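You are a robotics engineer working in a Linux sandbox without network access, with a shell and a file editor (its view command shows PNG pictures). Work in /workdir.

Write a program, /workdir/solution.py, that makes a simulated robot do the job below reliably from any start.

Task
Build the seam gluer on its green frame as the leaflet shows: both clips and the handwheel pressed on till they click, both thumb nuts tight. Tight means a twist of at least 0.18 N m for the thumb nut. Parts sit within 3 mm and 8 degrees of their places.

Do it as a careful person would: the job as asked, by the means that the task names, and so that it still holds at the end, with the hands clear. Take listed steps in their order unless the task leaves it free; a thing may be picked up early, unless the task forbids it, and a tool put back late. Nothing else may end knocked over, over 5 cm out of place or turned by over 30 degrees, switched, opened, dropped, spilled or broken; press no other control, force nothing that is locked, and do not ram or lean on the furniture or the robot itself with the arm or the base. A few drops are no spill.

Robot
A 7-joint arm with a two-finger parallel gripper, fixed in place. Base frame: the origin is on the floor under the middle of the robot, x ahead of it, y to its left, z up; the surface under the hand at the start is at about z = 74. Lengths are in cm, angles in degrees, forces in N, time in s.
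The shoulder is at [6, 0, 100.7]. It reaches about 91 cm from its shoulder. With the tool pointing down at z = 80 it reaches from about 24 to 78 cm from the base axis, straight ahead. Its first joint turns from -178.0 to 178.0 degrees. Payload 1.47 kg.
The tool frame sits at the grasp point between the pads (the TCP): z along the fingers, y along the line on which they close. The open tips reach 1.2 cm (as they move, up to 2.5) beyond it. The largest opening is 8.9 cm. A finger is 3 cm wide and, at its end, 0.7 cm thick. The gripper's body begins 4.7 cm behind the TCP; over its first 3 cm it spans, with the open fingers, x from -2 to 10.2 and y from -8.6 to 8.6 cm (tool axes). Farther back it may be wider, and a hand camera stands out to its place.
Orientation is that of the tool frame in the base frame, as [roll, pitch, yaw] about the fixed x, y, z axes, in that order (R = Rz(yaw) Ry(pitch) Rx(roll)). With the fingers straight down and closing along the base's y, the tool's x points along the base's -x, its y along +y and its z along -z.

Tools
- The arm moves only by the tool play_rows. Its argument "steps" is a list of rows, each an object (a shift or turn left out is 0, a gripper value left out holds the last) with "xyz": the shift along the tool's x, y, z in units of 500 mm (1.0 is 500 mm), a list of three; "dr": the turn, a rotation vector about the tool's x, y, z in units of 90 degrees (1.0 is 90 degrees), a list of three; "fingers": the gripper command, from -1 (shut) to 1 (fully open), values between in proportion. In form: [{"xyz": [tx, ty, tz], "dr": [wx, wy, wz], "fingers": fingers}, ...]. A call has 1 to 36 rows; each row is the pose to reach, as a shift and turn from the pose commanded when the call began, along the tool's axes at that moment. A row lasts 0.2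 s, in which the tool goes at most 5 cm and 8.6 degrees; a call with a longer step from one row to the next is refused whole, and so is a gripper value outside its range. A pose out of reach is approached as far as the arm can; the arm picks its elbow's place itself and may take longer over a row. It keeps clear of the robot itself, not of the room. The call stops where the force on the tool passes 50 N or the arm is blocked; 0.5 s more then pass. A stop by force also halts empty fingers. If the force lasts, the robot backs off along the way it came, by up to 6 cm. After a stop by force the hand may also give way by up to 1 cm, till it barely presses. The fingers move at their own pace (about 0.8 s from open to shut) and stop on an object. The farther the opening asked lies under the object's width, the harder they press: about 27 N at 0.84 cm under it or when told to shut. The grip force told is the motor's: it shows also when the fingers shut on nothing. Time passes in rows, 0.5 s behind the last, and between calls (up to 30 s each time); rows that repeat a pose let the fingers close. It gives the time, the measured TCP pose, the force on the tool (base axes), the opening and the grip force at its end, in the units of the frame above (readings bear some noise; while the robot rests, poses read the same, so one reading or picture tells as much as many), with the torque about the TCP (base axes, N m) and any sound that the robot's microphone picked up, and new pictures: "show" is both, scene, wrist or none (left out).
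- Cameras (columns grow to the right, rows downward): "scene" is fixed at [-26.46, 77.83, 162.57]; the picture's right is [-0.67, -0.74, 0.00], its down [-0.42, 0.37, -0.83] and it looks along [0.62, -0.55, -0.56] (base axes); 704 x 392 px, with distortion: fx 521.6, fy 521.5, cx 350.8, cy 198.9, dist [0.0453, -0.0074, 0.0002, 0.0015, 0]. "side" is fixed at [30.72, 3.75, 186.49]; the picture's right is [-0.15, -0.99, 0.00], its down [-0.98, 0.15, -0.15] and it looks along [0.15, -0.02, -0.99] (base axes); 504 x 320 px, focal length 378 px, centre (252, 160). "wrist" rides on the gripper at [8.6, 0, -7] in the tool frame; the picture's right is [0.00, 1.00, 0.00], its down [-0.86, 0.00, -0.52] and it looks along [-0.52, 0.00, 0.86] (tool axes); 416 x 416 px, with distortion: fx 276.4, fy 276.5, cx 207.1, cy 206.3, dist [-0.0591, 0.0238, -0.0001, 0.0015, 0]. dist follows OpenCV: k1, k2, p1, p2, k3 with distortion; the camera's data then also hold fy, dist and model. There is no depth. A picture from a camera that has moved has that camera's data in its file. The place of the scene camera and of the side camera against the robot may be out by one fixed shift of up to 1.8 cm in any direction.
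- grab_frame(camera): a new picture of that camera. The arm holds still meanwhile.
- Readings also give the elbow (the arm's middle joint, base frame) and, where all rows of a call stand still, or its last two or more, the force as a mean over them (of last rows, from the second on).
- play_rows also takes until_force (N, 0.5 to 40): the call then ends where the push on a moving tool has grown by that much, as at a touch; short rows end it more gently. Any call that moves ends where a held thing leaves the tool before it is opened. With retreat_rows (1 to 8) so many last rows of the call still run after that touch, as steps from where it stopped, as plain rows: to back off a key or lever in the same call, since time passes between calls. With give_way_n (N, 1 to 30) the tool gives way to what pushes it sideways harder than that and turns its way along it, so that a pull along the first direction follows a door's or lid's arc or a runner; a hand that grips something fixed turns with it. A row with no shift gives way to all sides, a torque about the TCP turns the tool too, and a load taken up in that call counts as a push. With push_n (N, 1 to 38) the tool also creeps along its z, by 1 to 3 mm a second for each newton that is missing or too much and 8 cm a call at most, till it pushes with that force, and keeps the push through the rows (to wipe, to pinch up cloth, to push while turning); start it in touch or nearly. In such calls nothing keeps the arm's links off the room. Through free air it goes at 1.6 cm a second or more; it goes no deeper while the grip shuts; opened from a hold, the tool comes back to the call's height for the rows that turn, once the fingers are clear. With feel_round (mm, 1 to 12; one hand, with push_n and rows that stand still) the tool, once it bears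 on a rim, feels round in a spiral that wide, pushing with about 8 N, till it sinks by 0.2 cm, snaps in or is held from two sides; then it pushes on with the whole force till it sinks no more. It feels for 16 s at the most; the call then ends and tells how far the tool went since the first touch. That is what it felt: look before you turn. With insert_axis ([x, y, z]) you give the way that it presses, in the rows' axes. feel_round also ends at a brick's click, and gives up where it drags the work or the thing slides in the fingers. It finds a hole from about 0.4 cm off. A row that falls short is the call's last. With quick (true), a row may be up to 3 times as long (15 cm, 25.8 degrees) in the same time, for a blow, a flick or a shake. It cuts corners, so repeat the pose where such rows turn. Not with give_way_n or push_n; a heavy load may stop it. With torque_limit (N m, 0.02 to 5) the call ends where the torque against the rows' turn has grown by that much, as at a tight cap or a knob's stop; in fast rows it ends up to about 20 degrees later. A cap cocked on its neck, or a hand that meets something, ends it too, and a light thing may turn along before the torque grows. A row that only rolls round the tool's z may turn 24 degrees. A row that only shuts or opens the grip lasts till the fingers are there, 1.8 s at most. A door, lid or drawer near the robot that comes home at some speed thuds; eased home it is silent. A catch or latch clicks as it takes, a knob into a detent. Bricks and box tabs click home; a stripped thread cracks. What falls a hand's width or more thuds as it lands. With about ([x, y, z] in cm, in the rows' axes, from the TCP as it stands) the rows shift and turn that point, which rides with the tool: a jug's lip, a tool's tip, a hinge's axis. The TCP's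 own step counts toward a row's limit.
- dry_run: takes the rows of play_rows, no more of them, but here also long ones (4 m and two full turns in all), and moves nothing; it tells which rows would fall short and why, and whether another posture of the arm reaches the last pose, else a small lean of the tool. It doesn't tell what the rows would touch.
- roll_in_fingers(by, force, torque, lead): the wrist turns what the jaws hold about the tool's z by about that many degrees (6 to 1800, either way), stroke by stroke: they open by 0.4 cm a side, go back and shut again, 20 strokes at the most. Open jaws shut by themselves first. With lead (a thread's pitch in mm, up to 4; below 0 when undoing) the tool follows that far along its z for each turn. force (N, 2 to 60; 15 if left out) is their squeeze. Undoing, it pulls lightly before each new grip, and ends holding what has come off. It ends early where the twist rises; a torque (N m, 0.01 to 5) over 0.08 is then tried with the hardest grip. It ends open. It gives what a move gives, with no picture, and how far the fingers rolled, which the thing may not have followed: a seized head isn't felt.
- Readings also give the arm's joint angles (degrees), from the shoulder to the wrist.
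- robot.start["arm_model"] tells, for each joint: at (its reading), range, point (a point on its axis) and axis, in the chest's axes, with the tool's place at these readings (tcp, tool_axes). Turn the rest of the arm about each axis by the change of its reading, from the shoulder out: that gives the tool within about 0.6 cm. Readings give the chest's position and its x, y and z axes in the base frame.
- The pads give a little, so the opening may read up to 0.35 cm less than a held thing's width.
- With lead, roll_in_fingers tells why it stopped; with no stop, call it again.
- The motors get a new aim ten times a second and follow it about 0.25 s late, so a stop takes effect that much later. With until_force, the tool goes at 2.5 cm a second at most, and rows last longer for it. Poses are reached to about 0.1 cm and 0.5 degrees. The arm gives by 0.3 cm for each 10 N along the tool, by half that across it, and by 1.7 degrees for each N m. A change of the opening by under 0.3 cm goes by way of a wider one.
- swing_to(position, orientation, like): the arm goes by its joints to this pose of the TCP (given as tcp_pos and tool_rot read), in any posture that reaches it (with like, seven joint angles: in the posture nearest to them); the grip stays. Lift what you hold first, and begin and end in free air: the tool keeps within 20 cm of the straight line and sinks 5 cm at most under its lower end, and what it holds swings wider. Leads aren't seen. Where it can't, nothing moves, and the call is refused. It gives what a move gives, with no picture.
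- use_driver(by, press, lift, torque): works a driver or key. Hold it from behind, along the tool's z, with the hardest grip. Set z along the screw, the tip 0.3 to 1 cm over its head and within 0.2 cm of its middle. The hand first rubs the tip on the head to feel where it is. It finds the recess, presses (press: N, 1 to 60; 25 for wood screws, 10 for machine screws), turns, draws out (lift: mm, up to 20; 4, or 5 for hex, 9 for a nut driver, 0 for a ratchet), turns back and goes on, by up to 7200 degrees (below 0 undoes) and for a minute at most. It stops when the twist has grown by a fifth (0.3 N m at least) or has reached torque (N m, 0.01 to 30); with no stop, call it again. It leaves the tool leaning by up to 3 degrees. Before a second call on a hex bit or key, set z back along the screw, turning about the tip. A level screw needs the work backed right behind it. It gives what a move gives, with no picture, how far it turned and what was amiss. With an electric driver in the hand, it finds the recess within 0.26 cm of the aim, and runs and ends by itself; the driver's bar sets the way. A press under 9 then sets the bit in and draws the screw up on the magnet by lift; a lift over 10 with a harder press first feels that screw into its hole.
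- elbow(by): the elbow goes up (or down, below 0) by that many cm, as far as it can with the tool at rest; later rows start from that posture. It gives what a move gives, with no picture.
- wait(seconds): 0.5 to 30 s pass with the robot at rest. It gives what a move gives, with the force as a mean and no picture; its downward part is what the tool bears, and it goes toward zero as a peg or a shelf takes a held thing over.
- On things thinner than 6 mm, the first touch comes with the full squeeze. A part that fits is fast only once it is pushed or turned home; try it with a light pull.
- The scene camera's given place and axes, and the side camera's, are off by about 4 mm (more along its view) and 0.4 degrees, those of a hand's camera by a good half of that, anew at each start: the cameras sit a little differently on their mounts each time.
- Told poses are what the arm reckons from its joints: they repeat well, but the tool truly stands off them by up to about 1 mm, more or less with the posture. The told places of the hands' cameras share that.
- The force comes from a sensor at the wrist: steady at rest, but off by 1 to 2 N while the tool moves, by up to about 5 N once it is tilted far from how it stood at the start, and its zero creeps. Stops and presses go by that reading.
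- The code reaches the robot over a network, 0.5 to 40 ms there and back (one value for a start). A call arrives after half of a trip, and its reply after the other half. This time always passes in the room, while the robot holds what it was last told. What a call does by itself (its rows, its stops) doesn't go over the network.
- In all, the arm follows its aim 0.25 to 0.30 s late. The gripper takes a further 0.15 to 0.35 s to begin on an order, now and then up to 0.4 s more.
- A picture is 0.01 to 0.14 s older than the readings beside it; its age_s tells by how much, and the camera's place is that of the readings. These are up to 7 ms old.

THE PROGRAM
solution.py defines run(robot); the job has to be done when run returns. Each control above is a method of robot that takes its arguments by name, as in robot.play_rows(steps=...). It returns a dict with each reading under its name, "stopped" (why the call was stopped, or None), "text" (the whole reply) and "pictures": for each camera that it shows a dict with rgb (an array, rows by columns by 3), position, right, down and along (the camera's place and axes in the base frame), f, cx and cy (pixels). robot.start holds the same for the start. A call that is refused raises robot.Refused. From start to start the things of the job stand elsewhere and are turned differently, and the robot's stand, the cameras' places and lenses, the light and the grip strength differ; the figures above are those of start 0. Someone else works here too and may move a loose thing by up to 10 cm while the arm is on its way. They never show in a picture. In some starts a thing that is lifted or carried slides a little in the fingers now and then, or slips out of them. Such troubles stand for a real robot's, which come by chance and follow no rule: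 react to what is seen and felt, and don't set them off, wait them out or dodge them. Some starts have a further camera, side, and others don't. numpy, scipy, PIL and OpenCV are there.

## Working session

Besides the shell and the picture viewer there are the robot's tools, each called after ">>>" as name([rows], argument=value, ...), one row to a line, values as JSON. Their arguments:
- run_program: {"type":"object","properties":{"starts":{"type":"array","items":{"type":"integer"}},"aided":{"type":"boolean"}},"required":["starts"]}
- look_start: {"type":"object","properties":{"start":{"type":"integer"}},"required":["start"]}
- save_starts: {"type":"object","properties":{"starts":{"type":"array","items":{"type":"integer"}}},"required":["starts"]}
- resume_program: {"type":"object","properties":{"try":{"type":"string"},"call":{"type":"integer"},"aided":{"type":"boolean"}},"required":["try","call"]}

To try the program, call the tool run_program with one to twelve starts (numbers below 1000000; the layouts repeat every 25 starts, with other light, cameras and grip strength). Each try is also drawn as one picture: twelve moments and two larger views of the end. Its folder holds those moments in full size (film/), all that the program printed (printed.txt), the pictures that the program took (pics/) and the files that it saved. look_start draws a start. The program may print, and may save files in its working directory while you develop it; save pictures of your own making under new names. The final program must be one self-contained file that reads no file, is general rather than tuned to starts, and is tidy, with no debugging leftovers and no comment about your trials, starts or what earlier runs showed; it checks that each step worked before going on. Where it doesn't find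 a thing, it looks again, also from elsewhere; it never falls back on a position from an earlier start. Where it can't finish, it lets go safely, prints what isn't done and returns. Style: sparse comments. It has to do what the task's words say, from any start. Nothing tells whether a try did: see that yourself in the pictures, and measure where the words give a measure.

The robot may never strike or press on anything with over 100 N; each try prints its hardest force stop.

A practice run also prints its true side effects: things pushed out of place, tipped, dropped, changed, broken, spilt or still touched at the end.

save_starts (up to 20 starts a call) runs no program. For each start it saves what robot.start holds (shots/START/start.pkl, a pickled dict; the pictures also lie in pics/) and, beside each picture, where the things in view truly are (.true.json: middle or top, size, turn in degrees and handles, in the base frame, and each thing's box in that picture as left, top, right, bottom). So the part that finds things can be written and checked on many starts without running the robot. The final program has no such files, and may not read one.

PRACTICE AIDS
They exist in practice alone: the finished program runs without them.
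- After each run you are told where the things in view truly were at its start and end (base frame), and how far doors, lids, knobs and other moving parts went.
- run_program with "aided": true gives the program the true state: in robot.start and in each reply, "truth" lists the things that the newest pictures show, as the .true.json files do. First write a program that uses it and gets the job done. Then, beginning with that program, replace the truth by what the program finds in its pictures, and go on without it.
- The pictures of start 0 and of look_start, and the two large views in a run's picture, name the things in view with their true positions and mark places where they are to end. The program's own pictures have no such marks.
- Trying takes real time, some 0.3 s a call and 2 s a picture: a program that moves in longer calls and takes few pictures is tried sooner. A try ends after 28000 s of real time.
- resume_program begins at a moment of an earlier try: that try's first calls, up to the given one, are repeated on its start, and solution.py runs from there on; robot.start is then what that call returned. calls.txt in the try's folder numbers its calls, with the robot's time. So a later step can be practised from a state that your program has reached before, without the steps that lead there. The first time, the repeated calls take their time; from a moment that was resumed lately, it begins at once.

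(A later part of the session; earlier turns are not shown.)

```bash
cd /workdir; cat src/h_plan.py
```

```text
# ---------------------------------------------------------------- choosing a grip

RESTS = [np.eye(4), turn(EX, 90), turn(EX, -90), turn(EY, 90), turn(EY, -90), turn(EX, 180)]
LEANS = (0, 6, -6, 13, -13, 22, -22, 30, -30, 38, -38, 45, -45, 52, 60, 68)
HOVER, SPARE_DROP, HOME = 7.0, 0.8, np.array([50.0, 0.0])
Plan = collections.namedtuple("Plan", "cost at grip width opening place goal drop")


class Grip:
    """T is the tool's pose in the part's axes."""

    def __init__(self, T, width, cost=0.0):
        self.T, self.width, self.cost = T, width, cost


def lie(kind, T):
    """The number of the rest in which the part most nearly lies."""
    ups = np.array([(T @ S)[2, :3] for S in kind.twins])
    if kind.round is not None:
        ups = ups * np.eye(3)[kind.round]
        ups[:, 3 - kind.round] = np.sqrt(abs(1 - ups[:, kind.round] ** 2))
    return int(np.argmax([(ups @ R[2, :3]).max() - 1e-4 * k for k, R in enumerate(RESTS)]))


def resting(kind, T):
    """The same pose named so that it lies most nearly in one of RESTS, and that rest's number."""
    rest = lie(kind, T)
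    twins = [kind.nearest_twin(T, turn(EZ, yaw) @ RESTS[rest]) for yaw in range(0, 360, 30)]
    return max(twins, key=lambda U: U[2, :3] @ RESTS[rest][2, :3]), rest


def steady_rests(kind):
    """The numbers of the different ways in which it can lie, without those in which it topples easily."""
    sizes = [abs(R[:3, :3] @ kind.size) for R in RESTS]
    return {k for k, size in enumerate(sizes) if lie(kind, RESTS[k]) == k and size[2] < 2.2 * size[:2].min()}


def toppled(kind, T):
    """The pose in which a part ends that is let go touching the table, or None if it could fall either way."""
    faces = np.diag(T[2, :3])
    if kind.round is not None:
        faces = np.array([faces[kind.round], T[2, :3] - faces[kind.round]])
    weights, P = np.linalg.norm(faces / kind.size, axis=1), apply(T, kind.shape.wire)
    if np.sort(weights)[-2] < 0.5 * weights.max():
        axis, foot = np.cross(T[:3, :3] @ unit(faces[weights.argmax()]), EZ), P[P[:, 2].argmin()]
        return pose(foot) @ turn(unit(axis), np.degrees(np.arcsin(np.linalg.norm(axis)))) @ pose(-foot) @ T


def lean_cost(lean):
    return abs(lean) / 18 + max(abs(lean) - 24, 0) / 7 + max(abs(lean) - 45, 0) ** 2 / 150


@functools.lru_cache(None)
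def grips(kind, rest):
    """The ways to hold a part that lies so."""
    found, centre = [], kind.middle * [1, kind.round != 1, 1]
    offsets = (0, -0.6, 0.6, -1.2, 1.2) + (-1.5, 1.5) * (kind is WHEEL or rest > 0)
    spun = kind.round is not None and abs(RESTS[rest][2, kind.round]) > 0.9
    for yaw in range(0, 360, 30 if spun else 90):
        axes = turn(EZ, -yaw) @ RESTS[rest] @ pose(-centre)
        P = apply(axes, kind.shape.cloud)
        floor, local = P[:, 2].min(), P[abs(P[:, 0]) < 3.2]
        low, high = local[:, 1].min(), local[:, 1].max()
        width, tip = high - low, fingertip(min(high - low, FULL_OPENING))
        faces = local[local[:, 1] < low + 0.06], local[local[:, 1] > high - 0.06]
        top = min(face[:, 2].max() for face in faces)
        bites = np.unique(np.minimum([0.5, 0.7, 0.95, 1.25, 1.6, 2.1], top - floor - 0.14)) if width < 7.5 else ()
        for lean, offset, bite in itertools.product(LEANS if rest else LEANS[:-3], offsets, bites):
            side = 1.55 * np.sin(np.radians(lean))
            T = tool((offset + side, (low + high) / 2, top - bite + abs(side)), 0, lean) @ shift(z=-tip)
            if all(holds(apply(inv(T), face), face[:, 0], tip) for face in faces):
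                if room_between(apply(inv(T), P[::3]), hand_boxes(width)[6:]) > 0.3:
                    cost = lean_cost(lean) + 1.3 * abs(offset) + 1.5 * max(1.3 - bite, 0) + 0.3 * max(bite - 1.6, 0)
                    rolls_when_pressed = kind is CLIP and width > 4
                    found.append(Grip(inv(axes) @ T, width, cost + 4 * rolls_when_pressed))
    return found


@functools.lru_cache(None)
def ways_down(kind, grip):
    """The ways to set a held part on the table: a cost, its pose over the origin, and the lie in which it ends."""
    ways, hand = [], corners(hand_boxes(grip.width + 0.45))
    for lean in LEANS:
        T = tool((0, 0, 0), 0, lean) @ inv(grip.T)
        T = shift(*-apply(T, kind.middle)[:2]) @ kind.lying(T, 0)
        drop = 0.1 - apply(T @ grip.T, hand)[..., 2].min()
        end = toppled(kind, T) if drop < SPARE_DROP else None
        if end is not None:
            ways.append((lean_cost(lean) + angle(end, T) / 3 + 2 * max(drop, 0), T, lie(kind, end)))
    return [way for way in ways if way[2] == 0] or ways


@functools.lru_cache(None)
def righting(kind, rest, steps=2):
    """The cost of getting a part upright from this lie in so many steps, and the best grips to begin with."""
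    if rest == 0 or steps == 0:
        return np.inf if rest else 0.0, []
    ways = [(8 + grip.cost + cost + righting(kind, end, steps - 1)[0], grip)
            for grip in grips(kind, rest) for cost, _, end in ways_down(kind, grip) if end != rest]
    least = min((cost for cost, _ in ways), default=np.inf)
    return least, [grip for cost, grip in ways if cost < least + 0.5]


def holds(face, across, tip):
    """Whether a pad covers this face well, on both sides of the part's middle."""
    inside = np.minimum(1.5 - abs(face[:, 0]), tip - face[:, 2])
    return inside.max() > 0.27 and across[inside > 0].min() < 0.3 and across[inside > 0].max() > -0.3


def room_between(P, boxes):
    """The least distance from points to boxes, up to 2."""
    room = 2.0
    for low, high in boxes:
        Q = P[(P[:, 2] > low[2] - room) & (P[:, 2] < high[2] + room)]
        outside = np.maximum(np.maximum(low - Q, Q - high), 0)
        room = np.sqrt(np.einsum("ij,ij->i", outside, outside).min(initial=room ** 2))
    return room


class Room:
    """What the hand has to keep clear of."""

    def __init__(self, scene, *but):
        self.scene = scene
        self.clouds = [apply(t.T, t.kind.shape.cloud) for t in scene.things if t not in but]
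        self.bounds = np.array([(P.min(0) - 2, P.max(0) + 2) for P in self.clouds])
        self.cloud = np.vstack(self.clouds)
        self.tall = cKDTree(self.cloud[self.cloud[:, 2] > scene.table + 3][::4])

    def clearance(self, T, opening):
        boxes = hand_boxes(opening)
        points = apply(T, corners(boxes))
        forearm = wrist(T) + np.outer((0, 5, 10, 15, 20), unit(SHOULDER - wrist(T)))
        outer = np.vstack([*points, *(points[:4] + points[4:]) / 2, forearm[0] + 6 * np.array([EX, EY, -EY])])
        if outer[:, 2].min() < self.scene.table + 0.03 or self.scene.bordered(outer).any():
            return 0.0
        if self.tall.query(forearm, distance_upper_bound=6)[0].min() < 6:
            return 0.0
        low, high = points.min(0), points.max(0)
        close = np.all((low[:, None] < self.bounds[:, 1]) & (high[:, None] > self.bounds[:, 0]), 2)
        room = 2.0
        for P, which in zip(self.clouds, close.T):
            if which.any():
                room = min(room, room_between(apply(inv(T), P[P[:, 2] > low[which, 2].min() - 2]), boxes[which]))
        return room

    def tightness(self, poses, opening, least=0.08):
        """The cost of passing through these poses."""
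        narrowest = np.inf
        for T in poses:
            narrowest = min(narrowest, self.clearance(T, opening))
            if narrowest < least or strain(T) == np.inf:
                return np.inf
        return 3 * max(0.5 - narrowest, 0)

    def failures(self, T):
        """How often about this pose has been tried in vain."""
        return sum(gap(S, T) < 0.9 and angle(S, T) < 25 for S in self.scene.shunned)

    def aloft(self, T, hanging=4.0):
        """An upright pose above T, from which the hand can turn and travel freely."""
        c = split(T)
        c[2:6] = max(c[2], self.scene.table + 15.5 + hanging), 0, 0, 0
        ring = np.c_[circle(0, 0, 13.5), np.full(16, -2.0)]
        for _ in range(40):
            if np.linalg.norm(wrist(join(c)) - SHOULDER) > 63 or self.scene.bordered(c[:3] + ring).any():
                c[:2] += unit(HOME - c[:2])
        return join(c)

    def way_up(self, T, height):
        top = raised(T, height)
        return [raised(T, z) for z in np.linspace(0, height, int(height / 2.5) + 2)] + line(top, self.aloft(top), 5.0)[:-1]


class Place:
    """Where a part is to go. It comes down by lead, and may be let go up to drop above."""

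    def __init__(self, kind, T, lead, drop):
        self.kind, self.T, self.lead, self.drop = kind, T, lead, drop
        self.way, self.beyond, self.start, self.lookout = -EZ, 0.0, shift(z=lead), shift(z=lead)

    def rate(self, room, at, width):
        """The cost of putting the part here with the tool at that pose, and the height to let go at."""
        if at[2, 2] > -0.35 or strain(at) == np.inf:
            return np.inf, 0.0
        drops = np.arange(0, self.drop + 0.01, 0.1)
        k = bisect.bisect(drops, 0, key=lambda d: min(room.clearance(raised(at, d), width + w) for w in (0.45, 0)) > 0.08)
        if k == len(drops):
            return np.inf, 0.0
        T = raised(at, drops[k])
        poses = [pose(self.beyond * self.way) @ T, raised(T, 2.5)]
        poses += room.way_up(shift(*self.start[:2, 3]) @ T, self.lookout[2, 3] - drops[k])
        return strain(at) + 2.5 * drops[k] + room.tightness(poses, width + 0.45), drops[k]

    def best(self, room, grip):
        """The cost, the drop and the part's pose of the best way to put it here."""
        best = np.inf, 0.0, None
        for cost, goal in sorted(self.goals(grip), key=lambda way: way[0] + strain(way[1] @ grip.T)):
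            if cost + strain(goal @ grip.T) < best[0]:
                more, drop = self.rate(room, goal @ grip.T, grip.width)
                best = min(best, (cost + more, drop, goal), key=lambda rating: rating[0])
        return best


class Seat(Place):
    """A part's place on the frame. The handwheel goes on from the side."""

    def __init__(self, kind, T, lead, drop):
        super().__init__(kind, T, lead, drop)
        if kind is WHEEL:
            self.way, self.beyond = T[:3, 1], 0.6
            self.start, self.lookout = pose(-2.8 * self.way), pose(10 * EZ - 5.4 * self.way)

    def least(self, grip):
        return 0.0

    def goals(self, grip):
        twins = [turn(EZ, a) for a in range(0, 360, 30)] if self.kind is NUT else self.kind.twins
        return [(0.0, self.T @ S) for S in twins]


class Spare(Place):
    """A free patch of the table, where a part can be put down or turned over, to be taken afresh."""

    def __init__(self, room, thing):
        kind, scene = thing.kind, room.scene
        spots = np.array([around(r, a, scene.table) for r in range(36, 64, 2) for a in range(-40, 41, 3)])
        free, ring = cKDTree(room.cloud[:, :2]).query(spots[:, :2])[0], np.c_[circle(0, 0, 13), np.ones(16)]
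        free *= [not scene.bordered(spot + ring).any() for spot in spots] & ~scene.taken(kind, spots - 5 * EX)
        worth = np.minimum(free, 10 + np.linalg.norm(kind.size) / 3) - 0.02 * np.linalg.norm(spots - thing.middle, axis=1)
        super().__init__(kind, pose(spots[worth.argmax()]), 5.0, SPARE_DROP)

    def ways(self, grip):
        ways = [(cost + min(righting(self.kind, end)[0], 70), T, end) for cost, T, end in ways_down(self.kind, grip)]
        return sorted(ways, key=lambda way: way[0])

    def least(self, grip):
        return min((way[0] for way in self.ways(grip)), default=np.inf)

    def goals(self, grip):
        kind = self.kind
        for cost, T, end in self.ways(grip)[:3]:
            onward = [resting(kind, toppled(kind, T))[0] @ later.T for later in righting(kind, end)[1]]
            for Z in (self.T @ turn(EZ, yaw) for yaw in range(0, 360, 30)):
                rolls_to_edge = kind.round is not None and abs((Z @ T)[1, kind.round]) > 0.5
                yield cost + 2 * rolls_to_edge + min((strain(Z @ at) for at in onward), default=0), Z @ T


def choose_plan(room, thing, place, limit):
    """The cheapest way to take the thing and put it at the place, or None."""
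    T, rest = resting(thing.kind, thing.T)
    rolls, options = (0, -10, 10, -20, 20) if thing.kind.round == 1 and rest == 0 else (0,), []
    for roll, grip in itertools.product(rolls, grips(thing.kind, rest)):
        at = T @ turn(EY, roll) @ grip.T
        options.append((grip.cost + abs(roll) / 15 + 4 * room.failures(at), place.least(grip), at, grip))
    best, rating, patience = None, functools.lru_cache(None)(functools.partial(place.best, room)), 150
    for cost, least, at, grip in sorted(options, key=lambda option: option[0] + option[1]):
        if cost + least >= limit or patience == 0:
            break
        cost += strain(at)
        if cost + least >= limit or room.clearance(at, grip.width) < 0.08:
            continue
        patience -= best is not None
        more, drop, goal = rating(grip)
        for spare, fee in ((1.5, 0), (0.7, 0.8)):
            opening = min(grip.width + spare, FULL_OPENING)
            if cost + more + fee < limit:
                total = cost + more + fee + room.tightness(room.way_up(at, HOVER), opening)
                if total < limit:
                    limit, best = total, Plan(total, at, grip.T, grip.width, opening, place, goal, drop)
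    return best


def drags(room, thing):
    """The shifts along the table that would bring a part nearer or into the open, each with a cost."""
    scene, P = room.scene, apply(thing.T, thing.kind.shape.cloud[::3])
    others = cKDTree(room.cloud[room.cloud[:, 2] > scene.table + 0.15, :2])
    ring, lengthwise = np.c_[circle(0, 0, 10), np.full(16, 3.0)], heading(thing.T[:3, thing.kind.size.argmax()])
    for toward, length in itertools.product([*range(0, 360, 20), lengthwise, lengthwise + 180], (5, 9, 13)):
        way = turn(EZ, toward)[:3, 0]
        blocked = any(scene.inside(P + s * way + 0.2 * EZ, thing).mean() > 0.02 for s in range(1, length + 2))
        end = thing.middle + length * way
        if not blocked and not scene.taken(thing.kind, end[None] - 7 * EX, thing)[0]:
            free = min(np.mean(np.sort(others.query((P + length * way)[:, :2])[0])[:len(P) // 2]), 6)
            far = max(np.linalg.norm((end - SHOULDER)[:2]) - 66, 0) + max(abs(end[1]) - 45, 0)
            yield far - 0.6 * free + 7 * scene.bordered(end + ring).mean() + 0.05 * length, length * way


def pinches(thing, aim):
    """Poses of the open fingers round a spot of a part, however it is turned, each with a cost and the opening."""
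    cloud = apply(thing.T, thing.kind.shape.cloud[::2]) - aim
    for yaw in range(0, 360, 15):
        P = apply(turn(EZ, -yaw), cloud)
        P = P[abs(P[:, 0]) < 2.2]
        top, low, high = P[:, 2].max(), P[:, 1].min(), P[:, 1].max()
        bites = np.unique(np.minimum([0.7, 1.2, 2.2], np.ptp(P[:, 2]) - 0.15)) if high - low < 6.5 else ()
        for lean, offset, bite in itertools.product((0, 15, -15, 30, -30, 40, 48, 56), (0, 0.6, 1.2), bites):
            side = 1.55 * np.sin(np.radians(lean))
            if bite > 0.4 + (1.55 * np.cos(np.radians(lean)) + offset - abs(side)) * np.tan(np.radians(abs(lean))):
                T = tool((side - np.sign(lean) * offset, (low + high) / 2, top - bite + abs(side)), 0, lean)
                cost = abs(lean) / 25 + offset + (high - low) / 3 + max(1.5 - bite, 0)
                yield cost, pose(aim) @ turn(EZ, yaw) @ T @ shift(z=-fingertip(2)), high - low + 0.8


def touches(thing):
    """Poses of the shut fingertips on top of a part, best on its far side lest it tip, each with a cost and the opening."""
    P, azimuth = apply(thing.T, thing.kind.shape.cloud), heading(thing.middle - SHOULDER)
    top = P[P[:, 2] > P[:, 2].max() - 0.1]
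    aims = thing.middle + apply(turn(EZ, azimuth), [(0.4, 0, 0), (-0.4, 0, 0), (-0.6, 0.9, 0), (-0.6, -0.9, 0)])
    spots, tips = top[cKDTree(top).query(aims)[1]], list(itertools.product((-1.4, 1.4), (-0.6, 0.6), [fingertip(0)]))
    for k, lean, side, roll in itertools.product(range(4), (0, 15, 25, 33, 40, 45, 50), range(-50, 51, 10), range(0, 360, 30)):
        R = turn(EZ, azimuth + side) @ turn(EY, -lean) @ turn(EZ, roll) @ DOWN
        edge = apply(R, tips)
        T = pose(spots[k] - edge[edge[:, 2] < edge[:, 2].min() + 0.05].mean(0)) @ R
        yield 8 + 1.5 * min(k, 2) + lean / 25 + abs(side) / 90 + abs(roll % 180 - 90) / 90, T, 0.0


def choose_rescue(room, thing):
    """For a part that has no proper grip: the tool's pose, the opening, and the shift to drag it by or None to lift it."""
    def clear(holds):
        holds = [(cost + strain(T), T, opening) for cost, T, opening in holds if not room.failures(T)]
        holds.sort(key=lambda hold: hold[0])
        holds = (hold for hold in holds if hold[0] < np.inf and room.tightness(room.way_up(hold[1], HOVER), hold[2]) < np.inf)
        return list(itertools.islice(holds, 30))

    holds, length = clear(pinches(thing, thing.middle)), thing.kind.size.max()
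    if holds:
        return *min(holds, key=lambda hold: hold[0] + room.tightness([hold[1]], hold[2]))[1:], None
    ends = [thing.middle + s * (length / 2 - 1) * thing.T[:3, thing.kind.size.argmax()] for s in (1, -1)]
    holds = sum((clear(pinches(thing, end)) for end in ends if length > 4), clear(touches(thing)))
    best, limit = None, np.inf
    for (cost, by), (more, T, opening) in sorted(itertools.product(drags(room, thing), holds), key=lambda w: w[0][0] + w[1][0]):
        if cost + more < limit:
            total = cost + more + room.tightness(line(T, pose(by) @ T, 1.5) + room.way_up(pose(by) @ T, HOVER), opening)
            if total < limit:
                limit, best = total, (T, opening, by)
    return best
```

```bash
cd /workdir; cat src/c_fit.py src/b_shapes.py
```

```text
# ---------------------------------------------------------------- pictures and edge matching

class View:
    """A picture with the poses of its camera and of the hand, and the fingers that hide part of it."""

    def __init__(self, picture, camera, hand=None, fingers=None):
        self.picture, self.rgb = picture, picture["rgb"].astype(np.float32)
        self.h, self.w = self.rgb.shape[:2]
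        self.f = np.array([picture["f"], picture.get("fy", picture["f"])], float)
        self.c = np.array([picture["cx"], picture["cy"]], float)
        self.dist = np.array(picture.get("dist", np.zeros(5)), float)
        self.camera, self.hand = camera, hand
        self.screens = [(fingers, hand)] if fingers else []
        r, g, b = self.rgb.transpose(2, 0, 1)
        luma = cv2.GaussianBlur(0.3 * r + 0.55 * g + 0.15 * b, (0, 0), 0.6)
        chroma = cv2.GaussianBlur(np.dstack([r - g, (r + g) / 2 - b]), (0, 0), 0.9)
        self.tones = np.dstack([luma, 0.6 * chroma])
        self.open = np.ones((self.h, self.w), np.uint8)
        for shape, T in self.screens:
            for prism in shape.prisms:
                corners = self.project(apply(T, list(itertools.product(*zip(prism.low, prism.high)))))
                cv2.fillConvexPoly(self.open, cv2.convexHull(corners.astype(np.int32)), 0)
        log = np.log(cv2.GaussianBlur(self.rgb, (0, 0), 0.8) + 6)
        tint = np.dstack([log.mean(2), log[..., 0] - log[..., 1], log[..., 1] - log[..., 2]])
        dull = (self.open > 0) & (np.abs(tint[..., 1:]).max(2) < 0.25)
        self.tint = tint - np.median(tint[dull if dull.any() else self.open > 0], 0)
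        shade = ndimage.median_filter((self.tint[..., 0] * dull)[4::8, 4::8], 13)
        self.tint[..., 0] -= cv2.resize(np.clip(shade, -0.4, 0.25), (self.w, self.h))

    def moved(self, hand):
        """The camera as it would stand with the hand at that pose."""
        view = copy.copy(self)
        view.camera, view.screens = hand @ inv(self.hand) @ self.camera, [(shape, hand) for shape, _ in self.screens]
        return view

    def project(self, P):
        Q = apply(inv(self.camera), P)
        x, y = (Q[..., k] / np.maximum(Q[..., 2], 0.5) for k in (0, 1))
        r2 = np.minimum(x * x + y * y, 1.5)
        k1, k2, p1, p2, k3 = self.dist
        s = 1 + r2 * (k1 + r2 * (k2 + r2 * k3))
        return np.stack([x * s + 2 * p1 * x * y + p2 * (r2 + 2 * x * x),
                         y * s + 2 * p2 * x * y + p1 * (r2 + 2 * y * y)], -1) * self.f + self.c

    def rays(self, uv):
        K = np.array([[self.f[0], 0, self.c[0]], [0, self.f[1], self.c[1]], [0, 0, 1]])
        xy = cv2.undistortPoints(np.asarray(uv, float).reshape(-1, 1, 2), K, self.dist)[:, 0]
        return np.c_[xy, np.ones(len(xy))] @ self.camera[:3, :3].T

    def on_level(self, uv, z):
        d, eye = self.rays(uv), self.camera[:3, 3]
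        return eye + d * ((z - eye[2]) / np.minimum(d[:, 2], -1e-3))[:, None]

    def shows(self, P, others=(), margin=4):
        uv = self.project(P)
        ok = np.all((uv > margin) & (uv < np.array([self.w, self.h]) - 1 - margin), 1)
        for shape, T in (*self.screens, *others):
            if ok.any():
                ok[ok] = ~shape.hides(apply(inv(T), P[ok]), apply(inv(T), self.camera[:3, 3]))
        return ok

    def edges(self, shape, T, others=()):
        """The shape's edge points in sight: their numbers, pixels, and normals in the picture."""
        k, outline = shape.seen_from(apply(inv(T), self.camera[:3, 3]))
        ok = self.shows(apply(T, shape.outside[k]), others)
        k, outline = k[ok], outline[ok]
        uv = self.project(apply(T, shape.P[k]))
        along = unit(self.project(apply(T, shape.P[k] + 0.01 * shape.tangent[k])) - uv)
        return k, uv, np.c_[-along[:, 1], along[:, 0]], outline

    def slopes(self, uv, normal, reach):
        """How steeply the picture changes along each normal, in half pixels up to reach either way."""
        s = np.arange(-reach - 1, reach + 1.1, 0.5)
        along = np.c_[normal[:, 1], -normal[:, 0]]
        profile = 0
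        for t in (-1.2, 0, 1.2):
            at = ((uv + t * along)[:, None] + s[:, None] * normal[:, None]).astype(np.float32)
            profile = profile + cv2.remap(self.tones, at, None, cv2.INTER_CUBIC, borderMode=cv2.BORDER_REPLICATE) / 3
        return s[1:-1], np.linalg.norm(profile[:, 2:] - profile[:, :-2], axis=2)

    def match(self, uv, normal, reach):
        """The offset to the likeliest edge on each normal, and its weight (0 to 1).

        With a long reach, the shift that suits all points best is sought first.
        """
        near = min(reach, 2.5)
        s, g = self.slopes(uv, normal, reach + (near if reach > near else 0))
        clear, centre = g ** 2 / (g ** 2 + 6.0 ** 2), np.zeros((len(uv), 1))
        if reach > near:
            shifts = np.mgrid[-reach:reach + 1, -reach:reach + 1].reshape(2, -1)
            shifts = shifts[:, np.hypot(*shifts) <= reach]
            votes = np.take_along_axis(g ** 2 / (g ** 2 + 10.0 ** 2), np.round(2 * (normal @ shifts - s[0])).astype(int), 1)
            centre = normal @ shifts[:, [np.argmax(votes.mean(0) * (1 - 0.1 * np.hypot(*shifts) / reach))]]
        peak = (g[:, 1:-1] >= g[:, :-2]) & (g[:, 1:-1] > g[:, 2:])
        weight = clear[:, 1:-1] * peak * np.maximum(1 - ((s[1:-1] - centre) / (near + 0.7)) ** 2, 0) ** 2
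        i, j = np.arange(len(uv)), np.argmax(weight, 1)
        a, b, c = g[i, j], g[i, j + 1], g[i, j + 2]
        return s[j + 1] + 0.5 * np.clip(0.5 * (a - c) / np.minimum(a - 2 * b + c, -1e-6), -0.5, 0.5), weight[i, j]

    def pull(self, P, normal, origin):
        """How far each point moves along its normal in the picture as a body shifts and turns about origin."""
        uv = self.project(P)
        g = np.stack([np.sum((self.project(P + 0.01 * e) - uv) * normal, 1) / 0.01 for e in np.eye(3)], 1)
        return np.c_[g, np.cross(P - origin, g)]

    def residuals(self, shape, T, reach, others=()):
        k, uv, normal, outline = self.edges(shape, T, others)
        if len(k) < 6:
            return np.zeros((0, 3)), np.zeros((0, 2)), np.zeros(0), np.zeros(0), np.zeros(0, bool)
        return (apply(T, shape.P[k]), normal, *self.match(uv, normal, reach), outline)


def leeway(across, up, tilt, spin):
    """The motions that a fit may use, each at its usual size."""
    return np.diag([across, across, up, *np.radians([tilt, tilt, spin])])


def fit(shape, start, views, slack, others=(), reaches=(5, 3, 2, 1.5)):
    """Pulls the shape's edges onto those in the pictures. Gives the pose and the share of edges found."""
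    T, d, found, seen = start, np.zeros(slack.shape[1]), 0.0, 0.0
    for reach in reaches:
        H, b, found, seen = np.eye(len(d)), -d, 0.0, 0.0
        for view in views:
            P, normal, offset, weight, outline = view.residuals(shape, T, reach, others)
            J = view.pull(P, normal, T[:3, 3]) @ slack
            H, b = H + J.T @ (J * weight[:, None]), b + J.T @ (offset * weight)
            found, seen = found + weight @ (1 + outline), seen + np.sum(1 + outline)
        d = d + np.linalg.solve(H, b)
        T = nudge(start, slack @ d)
    return T, found / (seen + 10)


def best_fit(results):
    return max(results, key=lambda result: result[1])


def polish(shape, T, views, slack, others=()):
    """A fit from several poses close by, since neighbouring edges are easily taken for one another."""
    steps = [np.zeros(6)] + [s * d / np.linalg.norm(d[:3]) for d in slack.T if np.linalg.norm(d[:3]) > 0.1 for s in (0.2, -0.2)]
    return best_fit(fit(shape, nudge(T, d), views, slack, others, (2.5, 2, 1.5, 1.5)) for d in steps)


def find_fingers(fingers, views):
    """The mean of the pictures, in which only the fingers stay sharp, and the camera's shift that they call for."""
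    mean = View({**views[0].picture, "rgb": np.mean([v.rgb for v in views], 0)}, inv(views[0].hand) @ views[0].camera)
    starts = [shift(*d) for d in itertools.product(np.linspace(-0.7, 0.7, 11), repeat=3)]
    starts.sort(key=lambda T: -mean.residuals(fingers, T, 2.5)[3].sum())
    T = best_fit(fit(fingers, T, [mean], leeway(0.3, 0.3, 0.01, 0.01)) for T in starts[:30])[0]
    return mean, -T[:3, 3] @ mean.camera[:3, :3]


def calibrate(shape, start, views, fingers, mean, seat):
    """Fits a fixed thing and the camera's seat on the hand together. Gives the pose and the seat's correction."""
    size = np.concatenate([np.diag(leeway(2, 1.5, 0.01, 5)), np.diag(leeway(0.25, 0.25, 0.35, 0.35))]
                          + [np.diag(leeway(0.05, 0.05, 0.06, 0.06))] * len(views))
    d = np.zeros((2 + len(views), 6))
    d[1, :3] = seat
    for reach in np.repeat((10, 7, 5, 4, 3, 2.5, 2, 1.5), 3):
        T, H, b = nudge(start, d[0]), np.diag(size ** -2), -d.ravel() * size ** -2
        for i, view in [*enumerate(views), (None, mean)]:
            view, own = copy.copy(view), [1] if i is None else [1, 2 + i]
            view.camera = view.camera @ nudge(np.eye(4), d[own].sum(0))
            P, normal, offset, weight, _ = view.residuals(*((fingers, np.eye(4), 2) if i is None else (shape, T, reach)))
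            J = np.zeros((len(P),) + d.shape)
            J[:, 0] = 0 if i is None else view.pull(P, normal, T[:3, 3])
            J[:, own] = -(view.pull(P, normal, view.camera[:3, 3]) @ np.kron(np.eye(2), view.camera[:3, :3]))[:, None]
            J, weight = J.reshape(len(P), d.size), weight * (3 if i is None else 1)
            H, b = H + J.T @ (J * weight[:, None]), b + J.T @ (offset * weight)
        d += np.linalg.solve(H, b).reshape(d.shape)
    return nudge(start, d[0]), nudge(np.eye(4), d[1])


def likeness(tint, colour):
    """How well tints (brightness, red over green, green over blue, all against the table's) suit a colour."""
    misses = [(t - np.clip(t, low, high)) * sharpness
              for t, low, high, sharpness in zip(cv2.split(tint), colour[0::2], colour[1::2], (6.7, 14.3, 11.1))]
    return np.exp(-0.5 * sum(miss * miss for miss in misses))


def colour_fit(kind, T, views, others=()):
    """How well the thing's own colour ends at its outline in the pictures (0 to 1)."""
    marks = [0.0]
    for view in views:
        k, uv, normal, outline = view.edges(kind.shape, T, others)
        outline &= kind.painted(kind.shape.P[k])
        if outline.any():
            at = np.float32([uv[outline] + s * normal[outline] for s in (2, -2)])
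            a, b = likeness(cv2.remap(view.tint, at, None, cv2.INTER_LINEAR), kind.colour)
            marks += list(np.maximum(a, b) if kind.grey else abs(a - b))
    return min(1.0, 1.8 * np.mean(marks))


class Flat:
    """A square of one picture, laid out on level planes, in which outlines are searched for."""
    CELL, WAYS = 0.25, 12

    def __init__(self, view, centre, radius):
        self.view = view
        steps = np.arange(-int(radius / self.CELL), int(radius / self.CELL) + 1) * self.CELL
        self.xy = np.stack(np.meshgrid(centre[0] + steps, centre[1] + steps, indexing="ij"), -1)
        blur = 0.3 * self.CELL * view.f[0] / np.linalg.norm(view.camera[:3, 3] - centre)
        self.tint = cv2.GaussianBlur(view.tint, (0, 0), blur)

    @functools.lru_cache(4)
    def tints(self, z):
        """The picture laid out at this height, and where it shows anything."""
        uv = self.view.project(np.dstack([self.xy, np.full(self.xy.shape[:2], z)])[::2, ::2]).astype(np.float32)
        uv = cv2.warpAffine(uv, np.float32([[2, 0, 0], [0, 2, 0]]), self.xy.shape[1::-1])
        tint = cv2.remap(self.tint, uv, None, cv2.INTER_LINEAR, borderMode=cv2.BORDER_REPLICATE)
        return tint, cv2.erode(cv2.remap(self.view.open, uv, None, cv2.INTER_NEAREST), np.ones((3, 3), np.uint8))

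    @functools.lru_cache(20)
    def edges(self, z):
        """For each direction, how clear an edge runs that way at this height."""
        tint, seen = self.tints(z)
        gy, gx = (cv2.Sobel(tint, -1, *d, scale=0.25) for d in ((1, 0), (0, 1)))
        xx, xy, yy = (cv2.transform(a, np.ones((1, 3))) for a in (gx * gx, gx * gy, gy * gy))
        c, s = np.float32([yy - xx, -2 * xy]) * (seen / (xx + yy + 0.1 ** 2))
        ways = np.float32(2 * np.pi * np.arange(self.WAYS) / self.WAYS)
        return [cv2.GaussianBlur(np.maximum(c * np.cos(a) + s * np.sin(a), 0) ** 2, (3, 3), 0.7) for a in ways]

    def gather(self, maps, P, window):
        total, (i0, i1, j0, j1) = 0, window
        for plane, (i, j) in zip(maps, np.round(P[:, :2] / self.CELL).astype(int)):
            total = total + plane[i0 + i:i1 + i, j0 + j:j1 + j]
        return total / len(P)

    def spots(self, kind, rest, count):
        """The likeliest poses of a thing that lies like rest, turned about the vertical."""
        P, tangent, skin, halo = kind.plan(rest)
        radius = np.linalg.norm(P[:, :2], axis=1).max()
        pad = int(max(radius, np.linalg.norm(halo[:, :2], axis=1).max()) / self.CELL) + 2
        tint, seen = self.tints(np.median(skin[:, 2]))
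        like = likeness(tint, kind.colour) * seen
        hopeful = cv2.blur(like, (pad, pad))[pad:-pad, pad:-pad] > 0.08
        if not hopeful.any():
            return []
        (i0, j0), (i1, j1) = np.argwhere(hopeful).min(0) + pad, np.argwhere(hopeful).max(0) + pad + 1
        planes = [self.edges(round(z * 2.5) / 2.5) for z in P[:, 2]]
        span = kind.span(rest)
        yaws = np.linspace(0, span, int(np.radians(span) * radius / 0.45) + 1, endpoint=False)
        best, which = np.zeros((i1 - i0, j1 - j0), np.float32), np.zeros((i1 - i0, j1 - j0))
        for yaw in yaws:
            ways = np.round((np.degrees(np.arctan2(tangent[:, 1], tangent[:, 0])) + yaw) / 180 * self.WAYS).astype(int)
            Z = turn(EZ, yaw)
            score = self.gather([p[w % self.WAYS] for p, w in zip(planes, ways)], apply(Z, P), (i0, i1, j0, j1))
            inner, outer = (self.gather([like] * len(Q), apply(Z, Q), (i0, i1, j0, j1)) for Q in (skin, halo))
            score *= inner if kind.grey else np.maximum(inner - outer, 0)
            which[score > best] = yaw
            best = np.maximum(best, score)
        peaks = np.argwhere((best == ndimage.maximum_filter(best, 7)) & (best > 0.04))
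        peaks = sorted(peaks, key=lambda p: -best[p[0], p[1]])[:count]
        return [(best[i, j], shift(*self.xy[i0 + i, j0 + j]) @ turn(EZ, which[i, j]) @ rest) for i, j in peaks]
# ---------------------------------------------------------------- shapes

def rect(u0, u1, v0, v1):
    return [(u0, v0), (u1, v0), (u1, v1), (u0, v1)]


def arc(u, v, r, a0, a1, n):
    return [(u + r * np.cos(a), v + r * np.sin(a)) for a in np.radians(np.linspace(a0, a1, n))]


def circle(u, v, r, n=16):
    return arc(u, v, r * (1 + 3.3 / n ** 2), 0, 360, n + 1)[:-1]


class Prism:
    """An outline with holes, drawn out along one axis; the outline uses the other two in their order."""

    def __init__(self, axis, lo, hi, outline, *holes):
        self.order = [a for a in range(3) if a != axis] + [axis]
        self.lo, self.hi = min(lo, hi), max(lo, hi)
        self.rings = []
        for k, ring in enumerate((outline,) + holes):
            ring = np.array(ring, float)
            after = np.roll(ring, -1, 0)
            area = np.sum(ring[:, 0] * after[:, 1] - ring[:, 1] * after[:, 0])
            self.rings.append(ring if (area > 0) == (k == 0) else ring[::-1])
        self.a = np.vstack(self.rings)
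        self.d = np.vstack([np.roll(r, -1, 0) - r for r in self.rings])
        self.low = self.lift([*self.a.min(0), self.lo])
        self.high = self.lift([*self.a.max(0), self.hi])

    def lift(self, P):
        return np.asarray(P, float)[..., np.argsort(self.order)]

    def covers(self, uv):
        s = (uv[:, 1:2] - self.a[:, 1]) / np.where(self.d[:, 1] == 0, 1e-12, self.d[:, 1])
        return ((s >= 0) & (s < 1) & (self.a[:, 0] + s * self.d[:, 0] > uv[:, :1])).sum(1) % 2 == 1

    def contains(self, P):
        out = np.all((P > self.low) & (P < self.high), 1)
        out[out] = self.covers(P[out][:, self.order[:2]])
        return out

    def cuts(self, P, D, near, far):
        """Which of the rays P + t D meet it while they are in its box, from t = near to far."""
        p, d, near, far = P[:, self.order[:2]], D[:, self.order[:2]], near[:, None], far[:, None]
        wu, wv = self.a[:, 0] - p[:, :1], self.a[:, 1] - p[:, 1:]
        det = d[:, :1] * self.d[:, 1] - d[:, 1:] * self.d[:, 0] + 1e-12
        t, s = (wu * self.d[:, 1] - wv * self.d[:, 0]) / det, (wu * d[:, 1:] - wv * d[:, :1]) / det
        return ((t > near) & (t < far) & (s >= 0) & (s <= 1)).any(1) | self.covers(p + d * (near + far) / 2)

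    def edges(self):
        """Each edge as its two ends and the normals of its two faces."""
        for ring in self.rings:
            d = unit(np.roll(ring, -1, 0) - ring)
            normal = np.c_[d[:, 1], -d[:, 0], 0 * d[:, 0]]
            for k, a in enumerate(ring):
                b = ring[(k + 1) % len(ring)]
                yield self.lift([[*a, self.lo], [*b, self.lo], normal[k], -EZ])
                yield self.lift([[*a, self.hi], [*b, self.hi], normal[k], EZ])
                yield self.lift([[*a, self.lo], [*a, self.hi], normal[k], normal[k - 1]])


def box(x0, x1, y0, y1, z0, z1):
    return Prism(2, z0, z1, rect(x0, x1, y0, y1))


def spindle(*steps):
    """Round steps (radius, from, to) along y."""
    return [Prism(1, a, b, circle(0, 0, r, 24)) for r, a, b in steps]


class Shape:
    """A union of prisms, with points along its edges; mute picks points that aren't to be matched."""

    def __init__(self, prisms, step=0.2, mute=None):
        self.prisms = prisms
        self.boxes = np.array([[p.low for p in prisms], [p.high for p in prisms]])
        self.plain = np.array([len(p.a) == 4 and not p.d.prod(1).any() for p in prisms])
        self.low, self.high = self.boxes[0].min(0), self.boxes[1].max(0)
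        rows = []
        for a, b, n1, n2 in itertools.chain(*(p.edges() for p in prisms)):
            n = max(1, int(np.linalg.norm(b - a) / step))
            rows += [(a + (b - a) * (k + 0.5) / n, unit(b - a), n1, n2) for k in range(n)]
        P, tangent, n1, n2 = np.array(rows).transpose(1, 0, 2)
        sharp = np.sum(n1 * n2, 1) < 0.8
        ahead, side1, side2 = (self.contains(P + 0.02 * d) for d in (n1 + n2, n1 - n2, n2 - n1))
        keep = np.where(sharp, np.where(ahead, ~(side1 & side2), side1 == side2), ~ahead)
        self.wire = P[keep]
        if mute:
            keep &= ~mute(P)
        fold = (sharp & ahead)[:, None]
        out = np.where(fold & side1[:, None], n2 - n1, np.where(fold & side2[:, None], n1 - n2, n1 + n2))
        self.P, self.tangent, self.n1, self.n2 = P[keep], tangent[keep], n1[keep], n2[keep]
        self.sharp, self.outside = sharp[keep], (P + 0.02 * out)[keep]

    def skin(self):
        """Points just under the surface, about evenly spread."""
        step = np.clip(np.linalg.norm(self.high - self.low) / 25, 0.2, 0.4)
        P = np.vstack([np.stack(np.meshgrid(*(np.linspace(a + 0.04, b - 0.04, int((b - a) / step) + 2)
                                              for a, b in zip(p.low, p.high))), -1).reshape(-1, 3) for p in self.prisms])
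        P = P[self.contains(P)]
        return P[~np.all([self.contains(P + s * 0.7 * step * e) for e in np.eye(3) for s in (1, -1)], 0)]

    def cloud(self):
        return np.vstack([self.wire, self.skin])

    def contains(self, P):
        return np.any([p.contains(P) for p in self.prisms], 0)

    def hides(self, P, eye):
        D, near, far = eye - P + 1e-9, 0.0, 1.0
        for k in range(3):
            t0, t1 = (self.boxes[:, :, k, None] - P[:, k]) / D[:, k]
            near, far = np.maximum(near, np.minimum(t0, t1)), np.minimum(far, np.maximum(t0, t1))
        crossed = near < far
        out = crossed[self.plain].any(0)
        for i in np.flatnonzero(crossed.any(1) & ~self.plain):
            k = np.flatnonzero(crossed[i] & ~out)
            out[k] = self.prisms[i].cuts(P[k], D[k], near[i, k], far[i, k])
        return out

    def seen_from(self, eye):
        """The edge points in sight, and which of them lie on the outline."""
        f1, f2 = (np.sum(n * (eye - self.P), 1) > 0 for n in (self.n1, self.n2))
        k = np.flatnonzero(np.where(self.sharp, f1 | f2, f1 != f2))
        k = k[~self.hides(self.outside[k], eye)]
        return k, (f1 != f2)[k]
```

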